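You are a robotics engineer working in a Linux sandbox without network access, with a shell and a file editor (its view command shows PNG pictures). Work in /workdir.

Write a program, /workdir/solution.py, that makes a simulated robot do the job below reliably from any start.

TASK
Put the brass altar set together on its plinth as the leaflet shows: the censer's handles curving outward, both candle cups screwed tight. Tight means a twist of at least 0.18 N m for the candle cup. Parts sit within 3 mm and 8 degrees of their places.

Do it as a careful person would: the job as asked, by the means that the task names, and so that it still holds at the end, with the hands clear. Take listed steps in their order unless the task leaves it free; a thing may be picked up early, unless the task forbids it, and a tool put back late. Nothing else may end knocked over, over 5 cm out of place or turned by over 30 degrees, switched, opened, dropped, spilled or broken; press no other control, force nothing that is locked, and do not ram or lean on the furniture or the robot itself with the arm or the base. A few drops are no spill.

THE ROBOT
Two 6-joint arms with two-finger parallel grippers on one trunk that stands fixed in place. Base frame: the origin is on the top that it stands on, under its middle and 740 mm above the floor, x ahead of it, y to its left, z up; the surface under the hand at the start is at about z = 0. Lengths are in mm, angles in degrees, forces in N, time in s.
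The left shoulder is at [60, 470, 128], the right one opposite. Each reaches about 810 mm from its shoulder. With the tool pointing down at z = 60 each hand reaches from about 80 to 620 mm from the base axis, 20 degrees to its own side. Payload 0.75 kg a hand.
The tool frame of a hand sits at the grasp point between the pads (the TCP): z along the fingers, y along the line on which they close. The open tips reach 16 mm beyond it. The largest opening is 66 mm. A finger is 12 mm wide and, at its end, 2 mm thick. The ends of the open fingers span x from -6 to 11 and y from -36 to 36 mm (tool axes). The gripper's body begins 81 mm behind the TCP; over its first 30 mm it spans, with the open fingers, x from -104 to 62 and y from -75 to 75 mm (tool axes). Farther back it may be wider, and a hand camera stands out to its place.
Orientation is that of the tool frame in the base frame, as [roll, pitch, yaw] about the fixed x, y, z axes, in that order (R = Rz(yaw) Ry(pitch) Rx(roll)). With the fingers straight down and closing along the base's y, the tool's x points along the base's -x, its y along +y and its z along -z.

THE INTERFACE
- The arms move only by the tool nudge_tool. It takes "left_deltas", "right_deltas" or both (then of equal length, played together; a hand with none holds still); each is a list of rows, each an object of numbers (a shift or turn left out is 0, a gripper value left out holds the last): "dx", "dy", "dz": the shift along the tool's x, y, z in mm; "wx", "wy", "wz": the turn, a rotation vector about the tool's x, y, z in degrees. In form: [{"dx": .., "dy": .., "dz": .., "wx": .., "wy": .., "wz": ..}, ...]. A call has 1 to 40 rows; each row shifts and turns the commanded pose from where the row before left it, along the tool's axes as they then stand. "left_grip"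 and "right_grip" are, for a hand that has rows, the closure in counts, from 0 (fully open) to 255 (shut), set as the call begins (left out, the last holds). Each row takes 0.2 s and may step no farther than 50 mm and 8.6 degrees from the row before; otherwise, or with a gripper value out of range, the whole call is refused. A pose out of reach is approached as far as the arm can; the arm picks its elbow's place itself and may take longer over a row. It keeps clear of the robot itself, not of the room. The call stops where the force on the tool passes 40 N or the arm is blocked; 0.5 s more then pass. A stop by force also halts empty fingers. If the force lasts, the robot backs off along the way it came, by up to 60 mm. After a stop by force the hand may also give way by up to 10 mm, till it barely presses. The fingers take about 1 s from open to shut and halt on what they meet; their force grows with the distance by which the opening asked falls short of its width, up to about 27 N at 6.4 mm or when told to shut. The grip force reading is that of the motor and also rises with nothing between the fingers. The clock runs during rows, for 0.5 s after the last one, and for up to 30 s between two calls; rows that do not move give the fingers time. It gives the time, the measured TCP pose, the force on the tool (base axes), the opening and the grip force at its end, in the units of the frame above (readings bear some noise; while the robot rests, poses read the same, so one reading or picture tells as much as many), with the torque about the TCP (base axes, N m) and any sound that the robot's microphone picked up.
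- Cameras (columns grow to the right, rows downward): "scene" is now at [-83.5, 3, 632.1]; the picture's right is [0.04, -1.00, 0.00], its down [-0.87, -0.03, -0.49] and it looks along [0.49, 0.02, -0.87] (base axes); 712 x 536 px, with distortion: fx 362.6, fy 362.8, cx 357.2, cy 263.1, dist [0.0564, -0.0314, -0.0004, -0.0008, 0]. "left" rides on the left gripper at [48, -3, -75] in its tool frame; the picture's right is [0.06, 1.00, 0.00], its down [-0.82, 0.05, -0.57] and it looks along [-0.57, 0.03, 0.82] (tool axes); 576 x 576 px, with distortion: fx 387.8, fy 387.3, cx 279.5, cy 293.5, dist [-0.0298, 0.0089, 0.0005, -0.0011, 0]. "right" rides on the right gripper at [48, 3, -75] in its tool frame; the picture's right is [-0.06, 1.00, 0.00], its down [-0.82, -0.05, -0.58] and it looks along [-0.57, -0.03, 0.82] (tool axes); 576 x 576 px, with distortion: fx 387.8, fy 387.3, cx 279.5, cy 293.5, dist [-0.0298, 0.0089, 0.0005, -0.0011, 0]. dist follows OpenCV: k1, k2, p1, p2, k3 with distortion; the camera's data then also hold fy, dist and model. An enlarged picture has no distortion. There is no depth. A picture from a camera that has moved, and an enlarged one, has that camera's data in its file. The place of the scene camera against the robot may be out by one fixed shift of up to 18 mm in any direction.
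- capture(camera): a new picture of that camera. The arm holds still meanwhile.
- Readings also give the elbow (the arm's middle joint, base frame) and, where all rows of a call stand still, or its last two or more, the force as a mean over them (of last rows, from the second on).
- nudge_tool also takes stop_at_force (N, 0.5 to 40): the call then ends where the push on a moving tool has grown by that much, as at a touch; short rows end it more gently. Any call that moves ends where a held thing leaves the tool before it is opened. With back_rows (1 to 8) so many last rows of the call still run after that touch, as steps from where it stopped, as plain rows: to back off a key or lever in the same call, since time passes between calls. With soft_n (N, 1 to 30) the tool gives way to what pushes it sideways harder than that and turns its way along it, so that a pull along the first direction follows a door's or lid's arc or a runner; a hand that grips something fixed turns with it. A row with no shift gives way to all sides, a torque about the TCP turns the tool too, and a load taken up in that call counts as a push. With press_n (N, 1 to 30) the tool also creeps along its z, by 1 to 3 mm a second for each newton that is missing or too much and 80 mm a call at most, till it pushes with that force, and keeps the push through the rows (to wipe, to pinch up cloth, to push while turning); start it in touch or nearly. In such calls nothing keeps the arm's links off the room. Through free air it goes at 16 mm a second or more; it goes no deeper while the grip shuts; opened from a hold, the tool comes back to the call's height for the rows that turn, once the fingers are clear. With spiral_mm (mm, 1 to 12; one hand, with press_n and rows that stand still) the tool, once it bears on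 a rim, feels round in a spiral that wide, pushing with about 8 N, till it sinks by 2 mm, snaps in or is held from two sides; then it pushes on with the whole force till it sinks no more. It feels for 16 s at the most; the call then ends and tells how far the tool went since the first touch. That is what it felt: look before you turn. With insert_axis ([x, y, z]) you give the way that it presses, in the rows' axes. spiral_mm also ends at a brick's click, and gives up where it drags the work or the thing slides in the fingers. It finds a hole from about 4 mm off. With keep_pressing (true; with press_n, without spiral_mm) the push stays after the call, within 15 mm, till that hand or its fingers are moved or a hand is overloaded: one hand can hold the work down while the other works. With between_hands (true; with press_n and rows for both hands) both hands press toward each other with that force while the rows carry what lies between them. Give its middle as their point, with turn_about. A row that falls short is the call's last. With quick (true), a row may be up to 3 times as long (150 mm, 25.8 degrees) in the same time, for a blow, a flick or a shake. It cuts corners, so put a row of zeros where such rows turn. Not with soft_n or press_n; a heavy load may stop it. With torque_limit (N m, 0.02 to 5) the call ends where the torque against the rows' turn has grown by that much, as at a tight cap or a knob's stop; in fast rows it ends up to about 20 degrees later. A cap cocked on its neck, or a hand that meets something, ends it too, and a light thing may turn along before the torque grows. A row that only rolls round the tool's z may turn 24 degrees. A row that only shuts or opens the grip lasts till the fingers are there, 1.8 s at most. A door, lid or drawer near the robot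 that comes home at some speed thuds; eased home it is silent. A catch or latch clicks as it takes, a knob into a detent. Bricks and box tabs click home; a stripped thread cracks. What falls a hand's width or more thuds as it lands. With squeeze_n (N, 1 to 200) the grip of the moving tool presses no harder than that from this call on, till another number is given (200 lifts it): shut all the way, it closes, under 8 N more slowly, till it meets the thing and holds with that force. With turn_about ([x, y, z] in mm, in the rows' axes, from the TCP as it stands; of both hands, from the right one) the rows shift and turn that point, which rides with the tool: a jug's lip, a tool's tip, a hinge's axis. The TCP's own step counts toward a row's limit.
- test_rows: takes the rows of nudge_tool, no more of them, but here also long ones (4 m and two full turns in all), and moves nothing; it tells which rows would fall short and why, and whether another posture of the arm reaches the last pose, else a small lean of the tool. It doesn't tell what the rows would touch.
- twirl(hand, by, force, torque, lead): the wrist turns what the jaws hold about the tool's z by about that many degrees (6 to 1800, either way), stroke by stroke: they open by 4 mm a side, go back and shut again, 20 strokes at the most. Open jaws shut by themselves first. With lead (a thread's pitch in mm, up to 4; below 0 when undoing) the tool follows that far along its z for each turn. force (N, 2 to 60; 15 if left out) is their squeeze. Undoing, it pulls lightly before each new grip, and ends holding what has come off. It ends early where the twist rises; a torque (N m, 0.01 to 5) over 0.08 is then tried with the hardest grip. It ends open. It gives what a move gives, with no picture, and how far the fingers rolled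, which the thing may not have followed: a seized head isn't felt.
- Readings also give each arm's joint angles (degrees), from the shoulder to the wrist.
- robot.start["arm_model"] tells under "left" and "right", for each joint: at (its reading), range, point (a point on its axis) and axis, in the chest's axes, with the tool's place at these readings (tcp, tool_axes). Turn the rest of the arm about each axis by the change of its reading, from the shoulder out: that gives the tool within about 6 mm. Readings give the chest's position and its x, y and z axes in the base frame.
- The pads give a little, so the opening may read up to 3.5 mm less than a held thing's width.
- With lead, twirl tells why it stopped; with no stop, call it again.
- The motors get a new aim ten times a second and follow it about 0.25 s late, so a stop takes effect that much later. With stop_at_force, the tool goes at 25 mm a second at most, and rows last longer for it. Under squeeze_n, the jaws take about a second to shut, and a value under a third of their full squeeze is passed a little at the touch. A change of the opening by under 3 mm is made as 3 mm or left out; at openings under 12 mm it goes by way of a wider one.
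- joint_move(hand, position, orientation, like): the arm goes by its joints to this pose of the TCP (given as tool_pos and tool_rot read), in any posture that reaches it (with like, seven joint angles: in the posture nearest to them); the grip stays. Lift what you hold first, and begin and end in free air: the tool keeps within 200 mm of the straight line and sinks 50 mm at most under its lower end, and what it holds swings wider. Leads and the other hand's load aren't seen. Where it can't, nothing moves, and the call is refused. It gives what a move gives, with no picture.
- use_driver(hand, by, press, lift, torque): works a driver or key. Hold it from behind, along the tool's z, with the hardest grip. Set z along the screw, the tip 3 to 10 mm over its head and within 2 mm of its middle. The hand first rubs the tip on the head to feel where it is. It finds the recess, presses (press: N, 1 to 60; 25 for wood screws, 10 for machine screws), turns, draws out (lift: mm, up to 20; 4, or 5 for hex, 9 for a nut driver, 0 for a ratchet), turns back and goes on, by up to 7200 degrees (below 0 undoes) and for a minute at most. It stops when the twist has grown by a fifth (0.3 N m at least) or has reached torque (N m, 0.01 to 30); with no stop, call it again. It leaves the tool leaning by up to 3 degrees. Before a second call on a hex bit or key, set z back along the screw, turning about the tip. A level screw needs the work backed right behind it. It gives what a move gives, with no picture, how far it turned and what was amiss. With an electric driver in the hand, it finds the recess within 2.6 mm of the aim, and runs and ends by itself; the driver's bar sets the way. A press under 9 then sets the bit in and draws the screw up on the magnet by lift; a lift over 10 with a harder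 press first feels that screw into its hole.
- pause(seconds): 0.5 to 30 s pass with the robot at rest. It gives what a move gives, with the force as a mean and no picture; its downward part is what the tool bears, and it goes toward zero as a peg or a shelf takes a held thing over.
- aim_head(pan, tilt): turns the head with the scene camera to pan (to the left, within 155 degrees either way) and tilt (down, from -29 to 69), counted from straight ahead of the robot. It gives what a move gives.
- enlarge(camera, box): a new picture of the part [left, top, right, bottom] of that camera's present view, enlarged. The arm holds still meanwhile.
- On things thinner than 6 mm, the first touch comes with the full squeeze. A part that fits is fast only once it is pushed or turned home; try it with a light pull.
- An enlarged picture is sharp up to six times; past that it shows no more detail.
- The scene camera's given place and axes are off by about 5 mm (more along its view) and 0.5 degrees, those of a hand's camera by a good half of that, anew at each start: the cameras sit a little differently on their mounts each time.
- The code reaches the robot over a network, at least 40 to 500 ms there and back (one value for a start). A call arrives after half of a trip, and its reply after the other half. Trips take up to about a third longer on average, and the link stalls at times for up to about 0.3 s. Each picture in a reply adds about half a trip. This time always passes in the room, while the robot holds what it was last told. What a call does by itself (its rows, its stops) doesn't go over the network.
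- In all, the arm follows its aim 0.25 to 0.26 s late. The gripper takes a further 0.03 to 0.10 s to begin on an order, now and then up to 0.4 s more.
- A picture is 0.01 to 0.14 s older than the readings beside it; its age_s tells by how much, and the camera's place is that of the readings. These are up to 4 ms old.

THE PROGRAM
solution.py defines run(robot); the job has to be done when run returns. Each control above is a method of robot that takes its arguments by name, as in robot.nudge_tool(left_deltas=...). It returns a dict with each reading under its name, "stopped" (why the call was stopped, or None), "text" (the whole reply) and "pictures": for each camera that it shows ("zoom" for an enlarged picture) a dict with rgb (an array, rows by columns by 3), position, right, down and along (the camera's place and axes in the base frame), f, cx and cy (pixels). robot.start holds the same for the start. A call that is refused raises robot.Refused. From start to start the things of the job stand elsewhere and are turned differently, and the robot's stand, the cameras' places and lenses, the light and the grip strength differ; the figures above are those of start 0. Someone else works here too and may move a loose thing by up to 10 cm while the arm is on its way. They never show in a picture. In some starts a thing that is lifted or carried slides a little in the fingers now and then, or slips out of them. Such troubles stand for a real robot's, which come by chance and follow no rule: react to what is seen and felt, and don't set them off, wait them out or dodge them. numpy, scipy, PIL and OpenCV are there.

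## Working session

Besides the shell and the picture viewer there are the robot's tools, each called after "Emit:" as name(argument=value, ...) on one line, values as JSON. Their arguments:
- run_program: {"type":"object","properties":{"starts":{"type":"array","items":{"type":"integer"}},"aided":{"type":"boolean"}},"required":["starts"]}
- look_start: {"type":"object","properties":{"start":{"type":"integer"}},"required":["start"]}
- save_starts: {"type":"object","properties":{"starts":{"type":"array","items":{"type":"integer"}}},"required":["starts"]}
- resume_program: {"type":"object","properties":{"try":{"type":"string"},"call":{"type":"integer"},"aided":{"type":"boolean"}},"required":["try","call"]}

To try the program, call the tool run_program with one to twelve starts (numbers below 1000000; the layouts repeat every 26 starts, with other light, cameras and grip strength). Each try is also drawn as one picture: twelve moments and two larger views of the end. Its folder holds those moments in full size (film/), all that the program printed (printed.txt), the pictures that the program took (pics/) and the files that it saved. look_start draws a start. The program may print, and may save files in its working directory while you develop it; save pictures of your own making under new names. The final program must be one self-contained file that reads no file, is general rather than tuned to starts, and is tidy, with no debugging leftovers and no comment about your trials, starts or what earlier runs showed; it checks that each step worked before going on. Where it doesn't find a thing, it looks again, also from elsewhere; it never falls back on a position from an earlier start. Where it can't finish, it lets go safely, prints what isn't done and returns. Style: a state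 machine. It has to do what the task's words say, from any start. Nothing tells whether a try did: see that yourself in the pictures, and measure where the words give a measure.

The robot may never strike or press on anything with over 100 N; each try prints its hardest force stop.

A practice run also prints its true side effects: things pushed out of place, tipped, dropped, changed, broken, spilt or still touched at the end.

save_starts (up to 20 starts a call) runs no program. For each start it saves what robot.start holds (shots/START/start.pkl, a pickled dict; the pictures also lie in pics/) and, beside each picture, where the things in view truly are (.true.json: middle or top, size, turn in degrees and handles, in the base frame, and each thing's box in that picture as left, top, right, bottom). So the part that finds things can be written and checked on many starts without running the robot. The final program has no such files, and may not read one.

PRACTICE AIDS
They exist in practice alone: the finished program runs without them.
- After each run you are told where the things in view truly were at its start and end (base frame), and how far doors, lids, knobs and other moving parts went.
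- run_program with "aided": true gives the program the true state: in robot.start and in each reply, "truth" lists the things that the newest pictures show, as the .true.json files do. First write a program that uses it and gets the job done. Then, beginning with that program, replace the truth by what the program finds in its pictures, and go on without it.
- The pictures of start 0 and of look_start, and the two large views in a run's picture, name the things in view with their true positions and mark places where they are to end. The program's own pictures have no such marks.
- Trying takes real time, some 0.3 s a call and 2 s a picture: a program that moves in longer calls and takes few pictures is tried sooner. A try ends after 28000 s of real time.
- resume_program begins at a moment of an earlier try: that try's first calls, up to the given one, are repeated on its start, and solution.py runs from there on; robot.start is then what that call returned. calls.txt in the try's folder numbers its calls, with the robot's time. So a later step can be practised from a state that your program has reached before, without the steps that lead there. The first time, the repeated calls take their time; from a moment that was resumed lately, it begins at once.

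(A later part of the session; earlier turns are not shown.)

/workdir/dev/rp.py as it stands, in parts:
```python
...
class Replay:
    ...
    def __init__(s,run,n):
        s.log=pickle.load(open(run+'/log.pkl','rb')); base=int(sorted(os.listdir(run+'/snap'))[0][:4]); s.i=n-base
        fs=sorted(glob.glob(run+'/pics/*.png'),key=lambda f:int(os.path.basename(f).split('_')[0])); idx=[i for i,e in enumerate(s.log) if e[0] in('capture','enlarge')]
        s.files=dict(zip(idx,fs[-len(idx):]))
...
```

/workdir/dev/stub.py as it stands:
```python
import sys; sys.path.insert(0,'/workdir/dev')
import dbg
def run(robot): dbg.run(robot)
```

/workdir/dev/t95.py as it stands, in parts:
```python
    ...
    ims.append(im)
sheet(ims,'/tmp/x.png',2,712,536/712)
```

Emit:
run_program(starts=[138,139,140,141,142,143,144,145,147,150,152,153])

```text
start 138: the program ran to its end; ended at 2168 s after 1333 calls; force stops 0; side effects: none; picture: runs/031_start138/film.png
truly, at the start (base frame, mm): altar plinth middle [423.0, 119.0, 15.0], turned 89.0 degrees; censer stand middle [272.0, 91.0, 19.0], turned -49.0 degrees; censer bowl middle [259.0, -77.0, 36.0], turned -9.0 degrees; censer lid middle [526.0, 432.0, 31.0], turned 139.0 degrees; censer handle middle [302.0, -199.0, 6.0], turned -10.0 degrees; candlestick foot middle [395.0, 364.0, 55.0], turned -11.0 degrees; candlestick stem middle [184.0, 374.0, 28.0], turned 66.0 degrees; drip dish middle [302.0, 458.0, 8.0], turned -146.0 degrees; censer handle middle [201.0, -183.0, 6.0], turned 27.0 degrees; candlestick foot middle [385.0, -186.0, 55.0], turned 104.0 degrees; candlestick stem middle [418.0, -298.0, 28.0], turned 136.0 degrees; drip dish middle [548.0, -261.0, 8.0], turned 27.0 degrees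; candle cup middle [312.0, 277.0, 13.0], turned -32.0 degrees; candle cup middle [137.0, -199.0, 13.0], turned -91.0 degrees; handle block middle [465.0, -180.0, 12.0], turned -90.0 degrees
truly, at the end (base frame, mm): altar plinth middle [423.0, 118.0, 15.0], turned 89.0 degrees; censer stand middle [423.0, 118.0, 43.0], turned 89.0 degrees; censer bowl middle [424.0, 118.0, 86.0], turned -91.0 degrees; censer lid middle [424.0, 117.0, 146.0], turned 89.0 degrees; censer handle middle [423.0, 47.0, 122.0], turned -91.0 degrees; candlestick foot middle [426.0, 253.0, 79.0], turned -92.0 degrees; candlestick stem middle [426.0, 254.0, 86.0], turned 155.0 degrees; drip dish middle [425.0, 253.0, 122.0], turned 134.0 degrees; censer handle middle [425.0, 188.0, 122.0], turned 89.0 degrees; candlestick foot middle [421.0, -17.0, 79.0], turned -2.0 degrees; candlestick stem middle [420.0, -16.0, 86.0], turned -143.0 degrees; drip dish middle [420.0, -16.0, 122.0], turned 80.0 degrees; candle cup middle [426.0, 253.0, 140.0], turned -155.0 degrees; candle cup middle [421.0, -17.0, 140.0], turned -120.0 degrees; handle block middle [465.0, -180.0, 12.0], turned -90.0 degrees
Trouble in 'carry': the right arm was stopped: stopped in row 10 (right hand): the held thing left the tool; the commanded pose is now the measured one
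Trouble in 'carry': the right arm was stopped: stopped in row 21 (right hand): the held thing left the tool; the commanded pose is now the measured one
The altar set is together.

start 139: the program ran to its end; ended at 2020 s after 1403 calls; force stops 0; side effects: none; picture: runs/031_start139/film.png
truly, at the start (base frame, mm): altar plinth middle [456.0, 125.0, 15.0], turned -86.0 degrees; censer stand middle [318.0, 193.0, 19.0], turned 113.0 degrees; censer bowl middle [216.0, 50.0, 36.0], turned 72.0 degrees; censer lid middle [479.0, 466.0, 31.0], turned 109.0 degrees; censer handle middle [448.0, -281.0, 6.0], turned -114.0 degrees; candlestick foot middle [356.0, 546.0, 55.0], turned 165.0 degrees; candlestick stem middle [419.0, 375.0, 28.0], turned 97.0 degrees; drip dish middle [337.0, 440.0, 8.0], turned -119.0 degrees; censer handle middle [253.0, -228.0, 6.0], turned -98.0 degrees; candlestick foot middle [240.0, -84.0, 55.0], turned -139.0 degrees; candlestick stem middle [308.0, 1.0, 28.0], turned 61.0 degrees; drip dish middle [276.0, -303.0, 8.0], turned -174.0 degrees; candle cup middle [351.0, 287.0, 13.0], turned 9.0 degrees; candle cup middle [582.0, -312.0, 13.0], turned -30.0 degrees; handle block middle [465.0, -180.0, 12.0], turned -90.0 degrees
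truly, at the end (base frame, mm): altar plinth middle [457.0, 126.0, 15.0], turned -86.0 degrees; censer stand middle [457.0, 126.0, 43.0], turned -86.0 degrees; censer bowl middle [456.0, 126.0, 86.0], turned -87.0 degrees; censer lid middle [456.0, 126.0, 146.0], turned 93.0 degrees; censer handle middle [453.0, 196.0, 122.0], turned 93.0 degrees; candlestick foot middle [447.0, 260.0, 79.0], turned 93.0 degrees; candlestick stem middle [448.0, 260.0, 86.0], turned 35.0 degrees; drip dish middle [447.0, 260.0, 122.0], turned -74.0 degrees; censer handle middle [460.0, 55.0, 122.0], turned -87.0 degrees; candlestick foot middle [466.0, -9.0, 79.0], turned 93.0 degrees; candlestick stem middle [467.0, -9.0, 86.0], turned 115.0 degrees; drip dish middle [467.0, -9.0, 122.0], turned 125.0 degrees; candle cup middle [447.0, 260.0, 140.0], turned -162.0 degrees; candle cup middle [466.0, -9.0, 140.0], turned -149.0 degrees; handle block middle [465.0, -180.0, 12.0], turned -90.0 degrees
Trouble in 'carry': the left arm was stopped: stopped in row 8 (left hand): the held thing left the tool; the commanded pose is now the measured one
The altar set is together.

start 140: the program ran to its end; ended at 2467 s after 1325 calls; force stops 0; side effects: none; picture: runs/031_start140/film.png
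truly, at the start (base frame, mm): altar plinth middle [425.0, 89.0, 15.0], turned -90.0 degrees; censer stand middle [274.0, 170.0, 19.0], turned 131.0 degrees; censer bowl middle [270.0, -4.0, 36.0], turned -180.0 degrees; censer lid middle [542.0, 453.0, 31.0], turned 9.0 degrees; censer handle middle [221.0, -213.0, 6.0], turned 27.0 degrees; candlestick foot middle [250.0, 537.0, 55.0], turned 117.0 degrees; candlestick stem middle [238.0, 347.0, 28.0], turned 62.0 degrees; drip dish middle [371.0, 406.0, 8.0], turned -178.0 degrees; censer handle middle [313.0, -140.0, 6.0], turned -82.0 degrees; candlestick foot middle [395.0, -284.0, 55.0], turned -96.0 degrees; candlestick stem middle [561.0, -296.0, 28.0], turned -57.0 degrees; drip dish middle [135.0, -102.0, 8.0], turned -5.0 degrees; candle cup middle [292.0, 383.0, 13.0], turned 71.0 degrees; candle cup middle [543.0, -236.0, 13.0], turned -128.0 degrees; handle block middle [465.0, -180.0, 12.0], turned -90.0 degrees; altar set leaflet middle [631.0, 94.0, 133.0], turned -85.0 degrees
truly, at the end (base frame, mm): altar plinth middle [425.0, 90.0, 15.0], turned -90.0 degrees; censer stand middle [425.0, 89.0, 43.0], turned -90.0 degrees; censer bowl middle [425.0, 89.0, 86.0], turned -90.0 degrees; censer lid middle [424.0, 89.0, 146.0], turned -90.0 degrees; censer handle middle [425.0, 159.0, 122.0], turned 90.0 degrees; candlestick foot middle [425.0, 225.0, 79.0], turned 89.0 degrees; candlestick stem middle [424.0, 224.0, 86.0], turned 8.0 degrees; drip dish middle [424.0, 224.0, 122.0], turned -116.0 degrees; censer handle middle [425.0, 18.0, 122.0], turned -90.0 degrees; candlestick foot middle [426.0, -45.0, 79.0], turned 179.0 degrees; candlestick stem middle [426.0, -46.0, 86.0], turned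 2.0 degrees; drip dish middle [426.0, -46.0, 122.0], turned -83.0 degrees; candle cup middle [425.0, 225.0, 140.0], turned 94.0 degrees; candle cup middle [426.0, -45.0, 140.0], turned -118.0 degrees; handle block middle [465.0, -180.0, 12.0], turned -90.0 degrees
The altar set is together.

start 141: the program ran to its end; ended at 1909 s after 1331 calls; force stops 0; side effects: none; picture: runs/031_start141/film.png
truly, at the start (base frame, mm): altar plinth middle [388.0, 91.0, 15.0], turned -93.0 degrees; censer stand middle [265.0, 473.0, 19.0], turned -63.0 degrees; censer bowl middle [241.0, -2.0, 36.0], turned -101.0 degrees; censer lid middle [170.0, 327.0, 31.0], turned 138.0 degrees; censer handle middle [514.0, -72.0, 6.0], turned 126.0 degrees; candlestick foot middle [307.0, 371.0, 55.0], turned -122.0 degrees; candlestick stem middle [420.0, 398.0, 28.0], turned 34.0 degrees; drip dish middle [542.0, 455.0, 8.0], turned 93.0 degrees; censer handle middle [447.0, -229.0, 16.0], turned 102.0 degrees; candlestick foot middle [601.0, -261.0, 55.0], turned 22.0 degrees; candlestick stem middle [360.0, -254.0, 28.0], turned -146.0 degrees; drip dish middle [312.0, -175.0, 8.0], turned 24.0 degrees; candle cup middle [261.0, 283.0, 13.0], turned 105.0 degrees; candle cup middle [176.0, -134.0, 13.0], turned 20.0 degrees; handle block middle [456.0, -231.0, 12.0], turned -91.0 degrees; altar set leaflet middle [665.0, 113.0, 133.0], turned -91.0 degrees
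truly, at the end (base frame, mm): altar plinth middle [388.0, 91.0, 15.0], turned -94.0 degrees; censer stand middle [388.0, 91.0, 43.0], turned -93.0 degrees; censer bowl middle [388.0, 91.0, 86.0], turned 87.0 degrees; censer lid middle [387.0, 91.0, 146.0], turned -93.0 degrees; censer handle middle [391.0, 161.0, 122.0], turned 87.0 degrees; candlestick foot middle [397.0, 226.0, 79.0], turned -95.0 degrees; candlestick stem middle [397.0, 225.0, 86.0], turned -92.0 degrees; drip dish middle [397.0, 226.0, 122.0], turned 178.0 degrees; censer handle middle [384.0, 20.0, 122.0], turned -93.0 degrees; candlestick foot middle [380.0, -44.0, 79.0], turned 85.0 degrees; candlestick stem middle [379.0, -44.0, 86.0], turned -92.0 degrees; drip dish middle [379.0, -44.0, 122.0], turned -42.0 degrees; candle cup middle [397.0, 226.0, 140.0], turned 160.0 degrees; candle cup middle [380.0, -44.0, 140.0], turned -121.0 degrees; handle block middle [456.0, -231.0, 12.0], turned -91.0 degrees
Trouble in 'leave_cup': the cup resists before it is down
The altar set is together.

start 142: the program ran to its end; ended at 2039 s after 1338 calls; force stops 0; side effects: none; picture: runs/031_start142/film.png
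truly, at the start (base frame, mm): altar plinth middle [454.0, 77.0, 15.0], turned -89.0 degrees; censer stand middle [168.0, 137.0, 19.0], turned 46.0 degrees; censer bowl middle [308.0, -335.0, 36.0], turned -55.0 degrees; censer lid middle [298.0, 242.0, 31.0], turned 40.0 degrees; censer handle middle [87.0, -100.0, 6.0], turned -140.0 degrees; candlestick foot middle [213.0, 477.0, 55.0], turned -109.0 degrees; candlestick stem middle [428.0, 379.0, 28.0], turned 148.0 degrees; drip dish middle [396.0, 505.0, 8.0], turned -41.0 degrees; censer handle middle [219.0, -103.0, 6.0], turned -155.0 degrees; candlestick foot middle [279.0, 8.0, 55.0], turned 71.0 degrees; candlestick stem middle [340.0, -151.0, 28.0], turned -60.0 degrees; drip dish middle [506.0, -298.0, 8.0], turned -45.0 degrees; candle cup middle [236.0, 406.0, 13.0], turned -167.0 degrees; candle cup middle [133.0, 15.0, 13.0], turned 62.0 degrees; handle block middle [465.0, -180.0, 12.0], turned -90.0 degrees
truly, at the end (base frame, mm): altar plinth middle [455.0, 77.0, 15.0], turned -90.0 degrees; censer stand middle [454.0, 77.0, 43.0], turned -90.0 degrees; censer bowl middle [454.0, 77.0, 86.0], turned -90.0 degrees; censer lid middle [454.0, 77.0, 146.0], turned 90.0 degrees; censer handle middle [455.0, 6.0, 122.0], turned -90.0 degrees; candlestick foot middle [456.0, -58.0, 79.0], turned -91.0 degrees; candlestick stem middle [454.0, 211.0, 86.0], turned 97.0 degrees; drip dish middle [454.0, 212.0, 122.0], turned -150.0 degrees; censer handle middle [454.0, 147.0, 122.0], turned 90.0 degrees; candlestick foot middle [454.0, 212.0, 79.0], turned 179.0 degrees; candlestick stem middle [456.0, -58.0, 86.0], turned -116.0 degrees; drip dish middle [456.0, -58.0, 122.0], turned -155.0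 degrees; candle cup middle [454.0, 212.0, 140.0], turned 174.0 degrees; candle cup middle [456.0, -58.0, 140.0], turned -87.0 degrees; handle block middle [465.0, -180.0, 12.0], turned -90.0 degrees
The altar set is together.

start 143: the program ran to its end; ended at 2131 s after 1248 calls; force stops 0; side effects: none; picture: runs/031_start143/film.png
truly, at the start (base frame, mm): altar plinth middle [357.0, 159.0, 15.0], turned -93.0 degrees; censer stand middle [244.0, 242.0, 19.0], turned 101.0 degrees; censer bowl middle [204.0, 58.0, 36.0], turned 49.0 degrees; censer lid middle [497.0, 436.0, 31.0], turned 15.0 degrees; censer handle middle [410.0, -65.0, 6.0], turned -107.0 degrees; candlestick foot middle [247.0, 427.0, 55.0], turned -87.0 degrees; candlestick stem middle [464.0, 223.0, 28.0], turned -75.0 degrees; drip dish middle [81.0, 203.0, 8.0], turned 78.0 degrees; censer handle middle [301.0, -219.0, 6.0], turned 41.0 degrees; candlestick foot middle [435.0, -299.0, 55.0], turned 80.0 degrees; candlestick stem middle [310.0, -86.0, 28.0], turned -15.0 degrees; drip dish middle [124.0, -70.0, 8.0], turned -85.0 degrees; candle cup middle [154.0, 268.0, 13.0], turned 105.0 degrees; candle cup middle [26.0, -83.0, 13.0], turned -178.0 degrees; handle block middle [415.0, -130.0, 12.0], turned -90.0 degrees; altar set leaflet middle [602.0, 135.0, 133.0], turned -89.0 degrees
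truly, at the end (base frame, mm): altar plinth middle [358.0, 159.0, 15.0], turned -93.0 degrees; censer stand middle [357.0, 159.0, 43.0], turned -93.0 degrees; censer bowl middle [357.0, 159.0, 86.0], turned 87.0 degrees; censer lid middle [357.0, 160.0, 146.0], turned -93.0 degrees; censer handle middle [354.0, 89.0, 122.0], turned -93.0 degrees; candlestick foot middle [366.0, 293.0, 79.0], turned -5.0 degrees; candlestick stem middle [365.0, 293.0, 86.0], turned 169.0 degrees; drip dish middle [366.0, 294.0, 122.0], turned 177.0 degrees; censer handle middle [360.0, 230.0, 122.0], turned 87.0 degrees; candlestick foot middle [350.0, 24.0, 79.0], turned 85.0 degrees; candlestick stem middle [350.0, 24.0, 86.0], turned -102.0 degrees; drip dish middle [350.0, 24.0, 122.0], turned -122.0 degrees; candle cup middle [366.0, 293.0, 140.0], turned 43.0 degrees; candle cup middle [350.0, 24.0, 140.0], turned 175.0 degrees; handle block middle [415.0, -130.0, 12.0], turned -90.0 degrees
The altar set is together.

start 144: the program ran to its end; ended at 2136 s after 1342 calls; force stops 0; side effects: none; picture: runs/031_start144/film.png
truly, at the start (base frame, mm): altar plinth middle [423.0, 97.0, 15.0], turned -91.0 degrees; censer stand middle [209.0, 219.0, 19.0], turned -96.0 degrees; censer bowl middle [261.0, -78.0, 36.0], turned -89.0 degrees; censer lid middle [455.0, 371.0, 31.0], turned 10.0 degrees; censer handle middle [369.0, -222.0, 6.0], turned 112.0 degrees; candlestick foot middle [299.0, 515.0, 55.0], turned 102.0 degrees; candlestick stem middle [341.0, 355.0, 28.0], turned 40.0 degrees; drip dish middle [570.0, 504.0, 8.0], turned 75.0 degrees; censer handle middle [127.0, -193.0, 6.0], turned 72.0 degrees; candlestick foot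 middle [592.0, -185.0, 55.0], turned -33.0 degrees; candlestick stem middle [188.0, 139.0, 28.0], turned 137.0 degrees; drip dish middle [473.0, -292.0, 8.0], turned -156.0 degrees; candle cup middle [145.0, 305.0, 13.0], turned 38.0 degrees; candle cup middle [229.0, 58.0, 13.0], turned 8.0 degrees; handle block middle [465.0, -180.0, 12.0], turned -90.0 degrees
truly, at the end (base frame, mm): altar plinth middle [423.0, 97.0, 15.0], turned -91.0 degrees; censer stand middle [422.0, 98.0, 43.0], turned 89.0 degrees; censer bowl middle [423.0, 98.0, 86.0], turned -91.0 degrees; censer lid middle [422.0, 98.0, 146.0], turned 89.0 degrees; censer handle middle [421.0, 27.0, 122.0], turned -91.0 degrees; candlestick foot middle [425.0, 232.0, 79.0], turned -2.0 degrees; candlestick stem middle [421.0, -37.0, 86.0], turned 19.0 degrees; drip dish middle [425.0, 232.0, 122.0], turned 133.0 degrees; censer handle middle [424.0, 169.0, 122.0], turned 89.0 degrees; candlestick foot middle [421.0, -38.0, 79.0], turned -2.0 degrees; candlestick stem middle [425.0, 232.0, 86.0], turned 78.0 degrees; drip dish middle [420.0, -38.0, 122.0], turned 171.0 degrees; candle cup middle [425.0, 232.0, 140.0], turned 61.0 degrees; candle cup middle [421.0, -38.0, 140.0], turned 141.0 degrees; handle block middle [465.0, -180.0, 12.0], turned -90.0 degrees
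The altar set is together.

start 145: the program ran to its end; ended at 1835 s after 1294 calls; force stops 0; side effects: none; picture: runs/031_start145/film.png
truly, at the start (base frame, mm): altar plinth middle [381.0, 119.0, 15.0], turned -93.0 degrees; censer stand middle [330.0, -157.0, 19.0], turned 160.0 degrees; censer bowl middle [208.0, 6.0, 36.0], turned -136.0 degrees; censer lid middle [651.0, 409.0, 31.0], turned 106.0 degrees; censer handle middle [512.0, 132.0, 6.0], turned 6.0 degrees; candlestick foot middle [194.0, 159.0, 55.0], turned -28.0 degrees; candlestick stem middle [196.0, 270.0, 28.0], turned -68.0 degrees; drip dish middle [409.0, 366.0, 8.0], turned -120.0 degrees; censer handle middle [479.0, -295.0, 6.0], turned -23.0 degrees; candlestick foot middle [362.0, -381.0, 55.0], turned -44.0 degrees; candlestick stem middle [578.0, -165.0, 28.0], turned -90.0 degrees; drip dish middle [172.0, -152.0, 8.0], turned 57.0 degrees; candle cup middle [315.0, 417.0, 13.0], turned -131.0 degrees; candle cup middle [336.0, -228.0, 13.0], turned 81.0 degrees; handle block middle [465.0, -180.0, 12.0], turned -90.0 degrees
truly, at the end (base frame, mm): altar plinth middle [381.0, 119.0, 15.0], turned -93.0 degrees; censer stand middle [380.0, 120.0, 43.0], turned 87.0 degrees; censer bowl middle [381.0, 120.0, 86.0], turned 87.0 degrees; censer lid middle [381.0, 120.0, 146.0], turned 86.0 degrees; censer handle middle [377.0, 50.0, 122.0], turned -93.0 degrees; candlestick foot middle [387.0, 254.0, 79.0], turned -94.0 degrees; candlestick stem middle [386.0, 254.0, 86.0], turned 168.0 degrees; drip dish middle [386.0, 254.0, 122.0], turned -64.0 degrees; censer handle middle [384.0, 191.0, 122.0], turned 87.0 degrees; candlestick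 foot middle [375.0, -15.0, 79.0], turned -94.0 degrees; candlestick stem middle [375.0, -16.0, 86.0], turned -47.0 degrees; drip dish middle [374.0, -16.0, 122.0], turned -28.0 degrees; candle cup middle [387.0, 254.0, 140.0], turned 163.0 degrees; candle cup middle [375.0, -15.0, 140.0], turned -111.0 degrees; handle block middle [465.0, -180.0, 12.0], turned -90.0 degrees
The altar set is together.

start 147: the program ran to its end; ended at 2086 s after 1307 calls; force stops 0; side effects: none; picture: runs/031_start147/film.png
truly, at the start (base frame, mm): altar plinth middle [407.0, 112.0, 15.0], turned -89.0 degrees; censer stand middle [142.0, 200.0, 19.0], turned 79.0 degrees; censer bowl middle [250.0, 80.0, 36.0], turned -40.0 degrees; censer lid middle [537.0, 445.0, 31.0], turned -49.0 degrees; censer handle middle [510.0, 112.0, 6.0], turned -84.0 degrees; candlestick foot middle [273.0, 387.0, 55.0], turned -10.0 degrees; candlestick stem middle [123.0, 112.0, 28.0], turned -137.0 degrees; drip dish middle [166.0, 307.0, 8.0], turned 121.0 degrees; censer handle middle [550.0, -268.0, 6.0], turned -37.0 degrees; candlestick foot middle [271.0, -224.0, 55.0], turned 125.0 degrees; candlestick stem middle [501.0, -36.0, 28.0], turned -51.0 degrees; drip dish middle [264.0, -121.0, 8.0], turned -95.0 degrees; candle cup middle [251.0, 212.0, 13.0], turned -65.0 degrees; candle cup middle [427.0, -300.0, 13.0], turned -172.0 degrees; handle block middle [465.0, -180.0, 12.0], turned -90.0 degrees; altar set leaflet middle [666.0, 81.0, 133.0], turned -91.0 degrees
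truly, at the end (base frame, mm): altar plinth middle [407.0, 112.0, 15.0], turned -89.0 degrees; censer stand middle [407.0, 112.0, 43.0], turned 91.0 degrees; censer bowl middle [407.0, 112.0, 86.0], turned 91.0 degrees; censer lid middle [407.0, 111.0, 146.0], turned -88.0 degrees; censer handle middle [409.0, 41.0, 122.0], turned -89.0 degrees; candlestick foot middle [404.0, 247.0, 79.0], turned -90.0 degrees; candlestick stem middle [404.0, 247.0, 86.0], turned 158.0 degrees; drip dish middle [404.0, 247.0, 122.0], turned 164.0 degrees; censer handle middle [406.0, 182.0, 122.0], turned 91.0 degrees; candlestick foot middle [410.0, -23.0, 79.0], turned 90.0 degrees; candlestick stem middle [410.0, -22.0, 86.0], turned -33.0 degrees; drip dish middle [410.0, -22.0, 122.0], turned -152.0 degrees; candle cup middle [404.0, 247.0, 140.0], turned 32.0 degrees; candle cup middle [410.0, -23.0, 140.0], turned -90.0 degrees; handle block middle [465.0, -180.0, 12.0], turned -90.0 degrees
The altar set is together.

start 150: the program ran to its end; ended at 1690 s after 1287 calls; force stops 0; side effects: none; picture: runs/031_start150/film.png
truly, at the start (base frame, mm): altar plinth middle [418.0, 97.0, 15.0], turned -90.0 degrees; censer stand middle [189.0, 182.0, 19.0], turned -32.0 degrees; censer bowl middle [249.0, -152.0, 36.0], turned 0.0 degrees; censer lid middle [548.0, 399.0, 31.0], turned -17.0 degrees; censer handle middle [492.0, -225.0, 16.0], turned -40.0 degrees; candlestick foot middle [199.0, 436.0, 55.0], turned -30.0 degrees; candlestick stem middle [289.0, 386.0, 28.0], turned 18.0 degrees; drip dish middle [415.0, 347.0, 8.0], turned 124.0 degrees; censer handle middle [524.0, -147.0, 6.0], turned 170.0 degrees; candlestick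 foot middle [391.0, -209.0, 55.0], turned -86.0 degrees; candlestick stem middle [135.0, -108.0, 28.0], turned -171.0 degrees; drip dish middle [386.0, -310.0, 8.0], turned 67.0 degrees; candle cup middle [357.0, 461.0, 13.0], turned -173.0 degrees; candle cup middle [305.0, 111.0, 13.0], turned 42.0 degrees; handle block middle [465.0, -180.0, 12.0], turned -90.0 degrees
truly, at the end (base frame, mm): altar plinth middle [418.0, 97.0, 15.0], turned -90.0 degrees; censer stand middle [418.0, 96.0, 43.0], turned 90.0 degrees; censer bowl middle [418.0, 96.0, 86.0], turned 89.0 degrees; censer lid middle [417.0, 96.0, 146.0], turned -91.0 degrees; censer handle middle [417.0, 25.0, 122.0], turned -91.0 degrees; candlestick foot middle [418.0, 232.0, 79.0], turned -92.0 degrees; candlestick stem middle [418.0, 231.0, 86.0], turned -99.0 degrees; drip dish middle [418.0, 231.0, 122.0], turned -148.0 degrees; censer handle middle [419.0, 166.0, 122.0], turned 89.0 degrees; candlestick foot middle [417.0, -38.0, 79.0], turned -92.0 degrees; candlestick stem middle [417.0, -39.0, 86.0], turned -160.0 degrees; drip dish middle [416.0, -39.0, 122.0], turned 35.0 degrees; candle cup middle [418.0, 232.0, 140.0], turned -165.0 degrees; candle cup middle [417.0, -38.0, 140.0], turned -104.0 degrees; handle block middle [463.0, -177.0, 12.0], turned -91.0 degrees
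The altar set is together.

start 152: the program ran to its end; ended at 1654 s after 1289 calls; force stops 0; side effects: none; picture: runs/031_start152/film.png
truly, at the start (base frame, mm): altar plinth middle [404.0, 135.0, 15.0], turned -93.0 degrees; censer stand middle [68.0, 286.0, 19.0], turned -17.0 degrees; censer bowl middle [240.0, -58.0, 36.0], turned -29.0 degrees; censer lid middle [432.0, 463.0, 31.0], turned 115.0 degrees; censer handle middle [236.0, -184.0, 6.0], turned 39.0 degrees; candlestick foot middle [296.0, 270.0, 55.0], turned 96.0 degrees; candlestick stem middle [463.0, 362.0, 28.0], turned -81.0 degrees; drip dish middle [210.0, 354.0, 8.0], turned 119.0 degrees; censer handle middle [512.0, -101.0, 6.0], turned -12.0 degrees; candlestick foot middle [450.0, -303.0, 55.0], turned 11.0 degrees; candlestick stem middle [191.0, -306.0, 28.0], turned -66.0 degrees; drip dish middle [266.0, 90.0, 8.0], turned -134.0 degrees; candle cup middle [383.0, 362.0, 13.0], turned -32.0 degrees; candle cup middle [334.0, -166.0, 13.0], turned -21.0 degrees; handle block middle [465.0, -180.0, 12.0], turned -90.0 degrees; altar set leaflet middle [666.0, 128.0, 133.0], turned -88.0 degrees
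truly, at the end (base frame, mm): altar plinth middle [404.0, 134.0, 15.0], turned -93.0 degrees; censer stand middle [404.0, 134.0, 43.0], turned -93.0 degrees; censer bowl middle [403.0, 134.0, 86.0], turned -93.0 degrees; censer lid middle [403.0, 135.0, 146.0], turned 87.0 degrees; censer handle middle [407.0, 205.0, 122.0], turned 87.0 degrees; candlestick foot middle [411.0, 269.0, 79.0], turned 176.0 degrees; candlestick stem middle [411.0, 269.0, 86.0], turned -130.0 degrees; drip dish middle [397.0, 0.0, 122.0], turned -17.0 degrees; censer handle middle [399.0, 64.0, 122.0], turned -93.0 degrees; candlestick foot middle [397.0, -1.0, 79.0], turned -4.0 degrees; candlestick stem middle [397.0, -1.0, 86.0], turned 44.0 degrees; drip dish middle [411.0, 269.0, 122.0], turned 71.0 degrees; candle cup middle [411.0, 269.0, 140.0], turned -160.0 degrees; candle cup middle [397.0, -1.0, 140.0], turned 179.0 degrees; handle block middle [465.0, -180.0, 12.0], turned -90.0 degrees
The altar set is together.

start 153: the program ran to its end; ended at 1675 s after 1249 calls; force stops 0; side effects: none; picture: runs/031_start153/film.png
truly, at the start (base frame, mm): altar plinth middle [399.0, 158.0, 15.0], turned -96.0 degrees; censer stand middle [298.0, 500.0, 19.0], turned 5.0 degrees; censer bowl middle [228.0, 82.0, 36.0], turned 167.0 degrees; censer lid middle [562.0, 447.0, 31.0], turned -109.0 degrees; censer handle middle [231.0, -252.0, 6.0], turned 68.0 degrees; candlestick foot middle [204.0, 208.0, 55.0], turned 74.0 degrees; candlestick stem middle [340.0, 413.0, 28.0], turned -11.0 degrees; drip dish middle [197.0, 478.0, 8.0], turned -166.0 degrees; censer handle middle [519.0, -134.0, 6.0], turned -9.0 degrees; candlestick foot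 middle [410.0, -285.0, 55.0], turned 88.0 degrees; candlestick stem middle [310.0, -121.0, 28.0], turned 144.0 degrees; drip dish middle [198.0, -111.0, 8.0], turned -132.0 degrees; candle cup middle [260.0, 312.0, 13.0], turned -60.0 degrees; candle cup middle [340.0, -228.0, 13.0], turned 19.0 degrees; handle block middle [415.0, -130.0, 12.0], turned -90.0 degrees; altar set leaflet middle [596.0, 136.0, 133.0], turned -91.0 degrees
truly, at the end (base frame, mm): altar plinth middle [399.0, 157.0, 15.0], turned -96.0 degrees; censer stand middle [399.0, 157.0, 43.0], turned -96.0 degrees; censer bowl middle [399.0, 157.0, 86.0], turned 85.0 degrees; censer lid middle [399.0, 157.0, 146.0], turned -95.0 degrees; censer handle middle [405.0, 228.0, 122.0], turned 85.0 degrees; candlestick foot middle [413.0, 292.0, 79.0], turned 83.0 degrees; candlestick stem middle [412.0, 292.0, 86.0], turned 74.0 degrees; drip dish middle [385.0, 23.0, 122.0], turned 27.0 degrees; censer handle middle [392.0, 87.0, 122.0], turned -95.0 degrees; candlestick foot middle [385.0, 23.0, 79.0], turned 83.0 degrees; candlestick stem middle [385.0, 23.0, 86.0], turned 76.0 degrees; drip dish middle [412.0, 292.0, 122.0], turned 130.0 degrees; candle cup middle [413.0, 292.0, 140.0], turned 56.0 degrees; candle cup middle [385.0, 23.0, 140.0], turned 176.0 degrees
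The altar set is together.
```

```bash
cd /workdir; ls runs/031_start141 | head; sed -n '900,903p' runs/031_start141/calls.txt | cut -c1-400; ls runs/031_start141/film; python - <<'E'
from PIL import Image
print(Image.open('/workdir/runs/031_start141/film.png').size)
E
```

```text
calls.txt
film
film.png
pics
printed.txt
solution.py
900 1307.2 s nudge_tool
901 1308.5 s nudge_tool
902 1309.8 s nudge_tool
903 1311.0 s nudge_tool
00_0s.png
01_57s.png
02_144s.png
03_228s.png
04_340s.png
05_610s.png
06_723s.png
07_936s.png
08_1078s.png
09_1333s.png
10_1783s.png
11_1909s.png
(1280, 1000)
```

View /workdir/runs/031_start141/film.png

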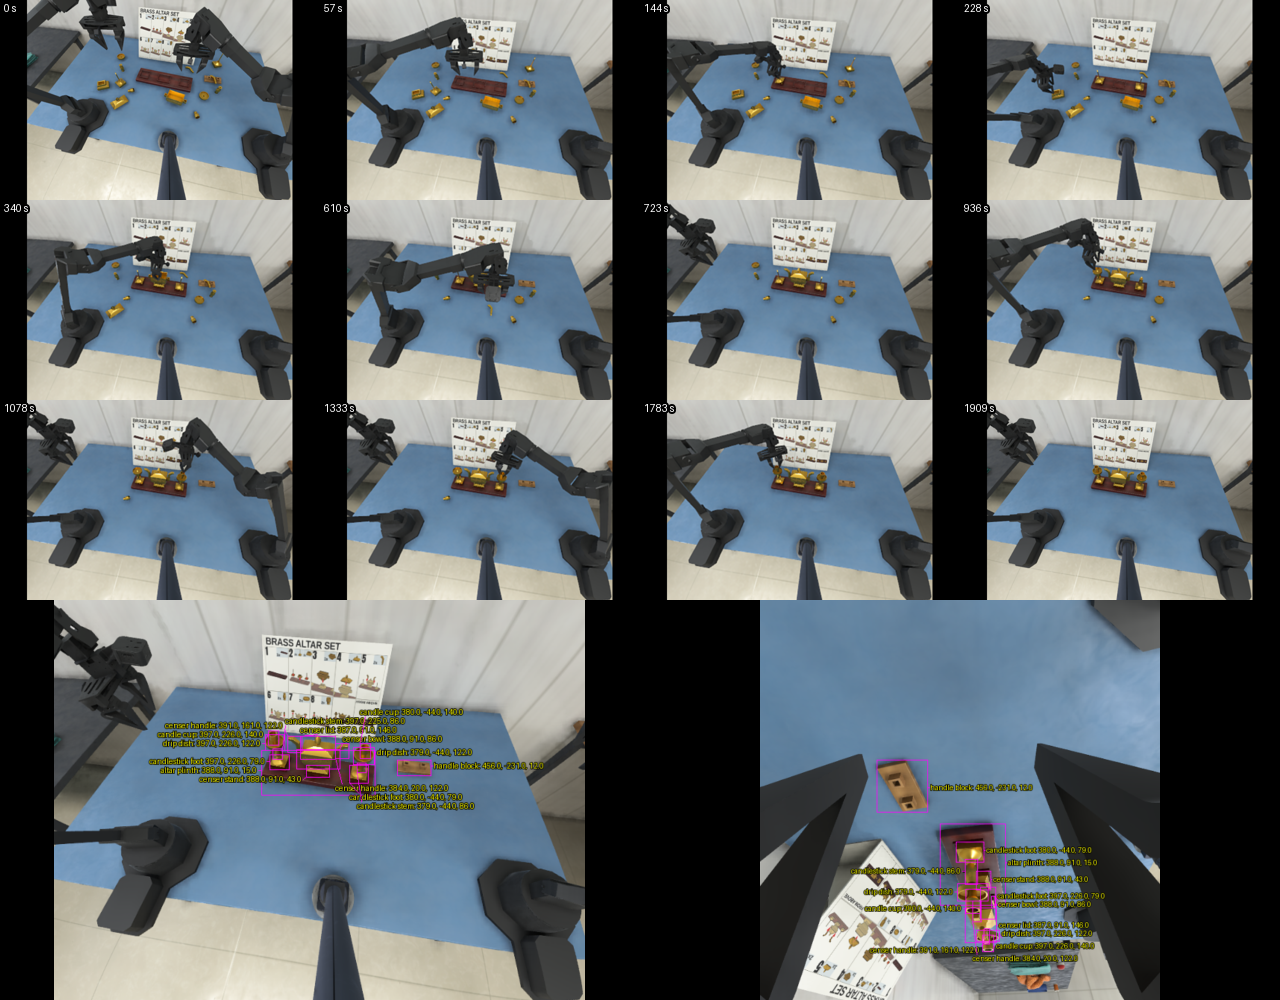

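```bash
cd /workdir && cat > dev/t102.py <<'E'
"""Compact call sequence of a built run: n = nudges, J = joint_move, c/e = pictures, H = head"""
import sys,itertools,glob
for r in sys.argv[2:]:
    L=[l.split() for l in open(glob.glob('/workdir/runs/'+r+'*')[0]+'/calls.txt') if l[0].isdigit()]
    L=[l for l in L if int(l[0])>=int(sys.argv[1])]
    k={'nudge_tool':'n','joint_move':'J','capture':'c','enlarge':'c','aim_head':'H'}
    out=''
    for c,g in itertools.groupby(L,key=lambda l:k.get(l[3],l[3])):
        g=list(g); out+= f'{len(g)}' if c=='n' else f' [{g[0][0]}]H ' if c=='H' else ' J' if c=='J' else '.'
    print(r,out)
E
python dev/t102.py 700 031_start141
```

```text
031_start141 2.2 J.4.8.2.1 J1.2 J.32 J.33 J.33 J.34 J.32 J.32 J.11 J.7.1 J2 J1.9.2 J.10.2.1 J1.2 J.34 J.32 J.32 J.34 J.34 J.33 J.9 J.6.1 J1 [1292]H .1 J1.2 J.6 J.7.1 J1.
```

```bash
cd /workdir && cat > dev/t103.py <<'E'
"""Montage of the closing scene close-ups of a run."""
import glob,sys,os,cv2,numpy as np
ims=[]
for run in sorted(glob.glob('/workdir/runs/'+sys.argv[1]+'*')):
    fs=sorted(glob.glob(run+'/pics/*.png'),key=lambda f:int(os.path.basename(f).split('_')[0]))
    im=cv2.imread(fs[-3]); h=im.shape[0]; im=cv2.resize(im[h//5:h*4//5],(480,288),interpolation=cv2.INTER_AREA)
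    cv2.putText(im,run.split('start')[-1],(6,280),0,.7,(255,255,255),2); ims.append(im)
ims+=[ims[0]*0]*(-len(ims)%3)
cv2.imwrite('/tmp/x.png',np.vstack([np.hstack(ims[i:i+3]) for i in range(0,len(ims),3)]))
E
python dev/t103.py 031; python dev/t102.py 560 031_start138 031_start139 031_start140 031_start142 031_start143 031_start144 031_start145 031_start147 031_start150 031_start152 031_start153 | sed 's/ J\././g' | cut -c1-330
```

```text
031_start138 8.2.2 J2 J1.9.1.1.8.2.1 J1 J1.10.2.1.13.2.1 J1.11.1.7.2.1 J1.2.22.20.22.20.21.22.19.22.20.19.19.19.11.1 J2 J1.10.2.1.7.2.1 J1.2.33.35.34.34.33.32.5.6.1 J1.
031_start139 6.2.1 J1 J1.9.2.2.11.2.1 J1.9.2.1.11.1.6.1.10.2.1 J1.2.21.17.20.22.18.18.19.20.20.20.20.24.18.20.11.11.7.9.1 J2 J1.10.2.1.7.2.1 J1.2.33.34.33.34.33.34.8.6.1 J1.
031_start140  J1 J1.10.2.1.8.2.1 J1 J1.10.1.3.7.4.2.2.1 J1.2.33.34.33.34.34.34.13.5.6.1 J2 J1.9.3.8.2 J1.9.2.3.9.2.1 J1.2.22.24.28.24.26.21.21.21.21.23.9.8.1 J1.
031_start142 1.2.1.15.2.1 J1 J1.9.2.8.2.1 J1 J1.1 J1.10.1.3.11.2.1 J1.2.34.33.33.33.34.38.12.1 J2 J1.9 J2 J1.2.3.8.2.2 J1.2.23.26.22.23.24.23.23.32.26.22.20.11.1 J1.
031_start143 4.2.2 J1.10.2.1.12.2.1 J1.11.2.2.9.2.2 J1.2.35.34.33.33.32.34.8.1 J2 J1.4 J1 J7.1.5.10.2.1 J2 J1.2.31.32.33.31.31.31.26.12.1 J1.
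031_start144 6.2.1.11.2.1 J1 J1.9.1.2.15.2.1 J1 J1.9.2.8.2.1 J1.2.32.34.34.33.35.36.14.6.1 J2 J1.10.2.1.9.2.1 J1.2.24.22.21.22.29.28.23.24.30.24.16.11.1 J1.
031_start145 8.1.1.13.2.1 J1 J1.9.1.2.7.2.1 J1.2.32.35.34.34.33.31.10.6.7.1 J2 J1.1 J1.1 J1.11.2.1.12.2.2 J1.2.23.24.22.25.25.23.24.22.22.23.10.12.1 J1.
031_start147 .1.1.10.2.1 J1 J1.9.1.2.9.2.1 J1.10.2.9.2.1 J1.2.20.26.28.24.20.21.20.22.22.21.21.5.1 J2 J1.10.2.2.9.2.1 J1.2.35.33.35.33.35.34.11.13.1 J1.
031_start150 1 J1 J1.10.1.3.10.2.2 J1.11.2.2.9.2.1 J1.2.23.28.22.29.23.22.22.24.23.27.9.8.1 J2 J1.11.1.4.11.2.1 J1.2.32.32.33.32.32.35.7.10.1 J1.
031_start152 7.2.3.6.2.1 J1 J1.9.2.2.11.1.8.2.1 J2 J1.2.20.24.22.23.20.22.23.21.22.22.22.12.1 J1.9.2.1.8.2.1 J1.2.35.35.33.35.33.33.12.11.1 J1.
031_start153 1.9.2.2 J2 J1.10.2.2.8.2.1 J2 J1.2.22.21.24.22.21.21.22.23.21.23.16.12.1 J1.9.2.2.12.2.1 J1.2.34.33.33.33.34.34.8.6.1 J1.
```

View /tmp/x.png

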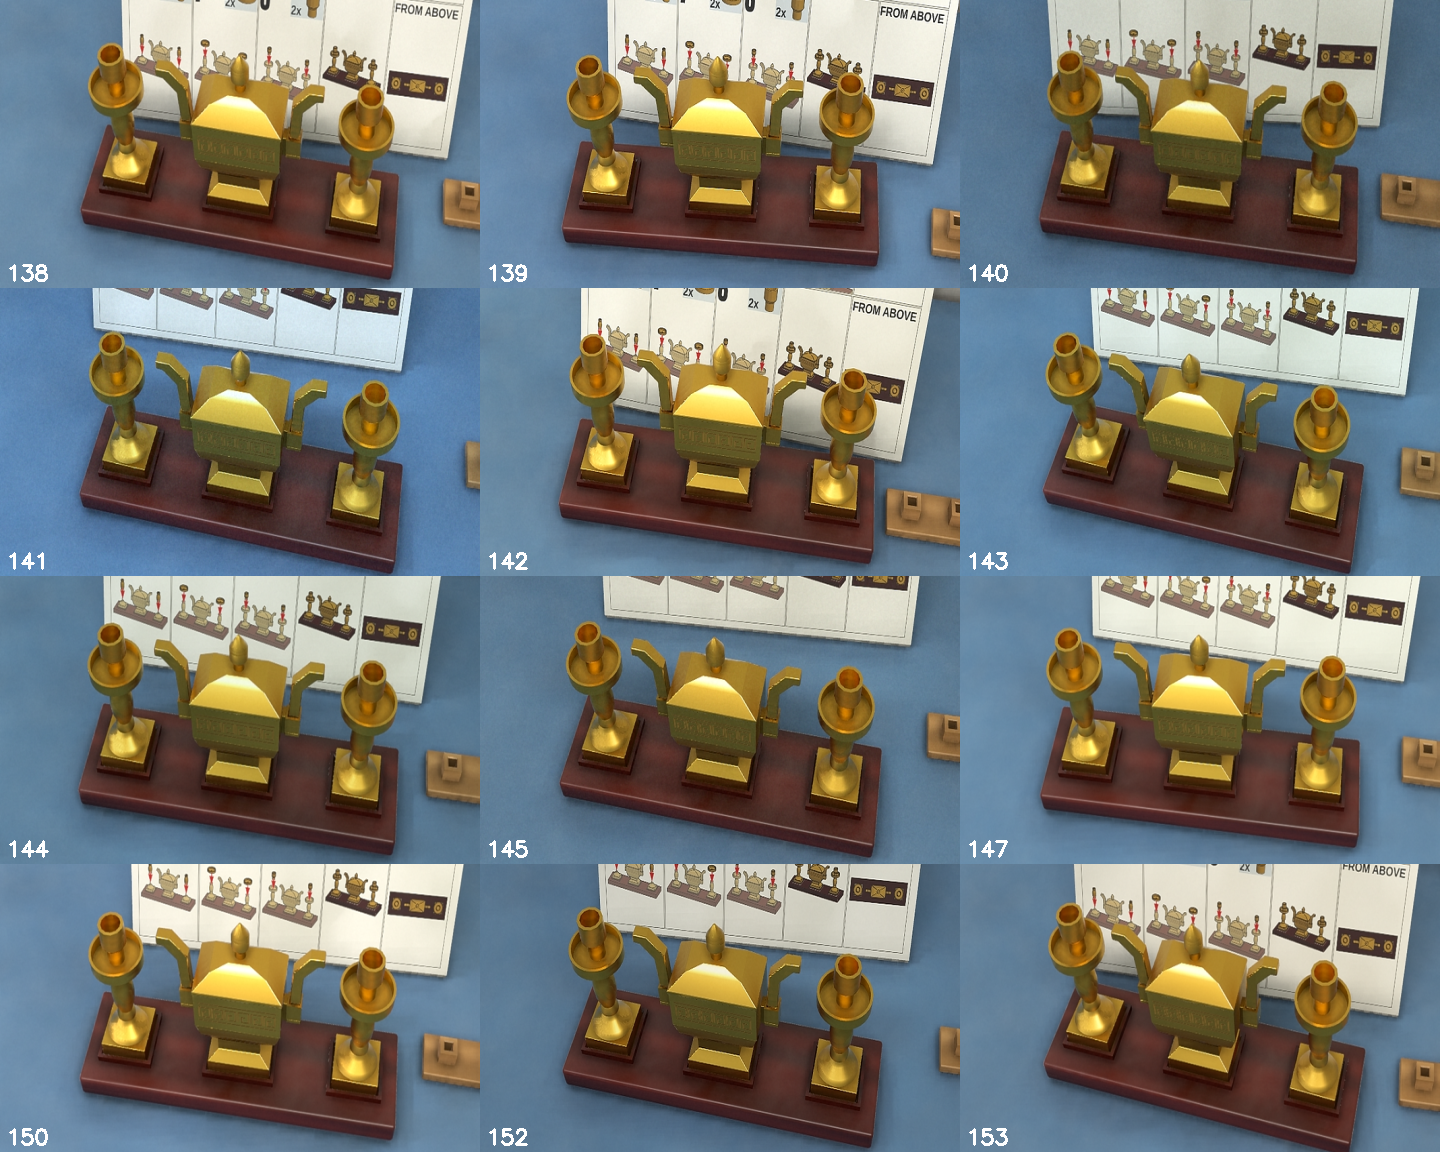

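```bash
cd /workdir && cp dev/stub.py solution.py && df -h /workdir | tail -1 && du -sh runs
```

```text
/dev/vda        252G   25G   57G  31% /
24G	runs
```

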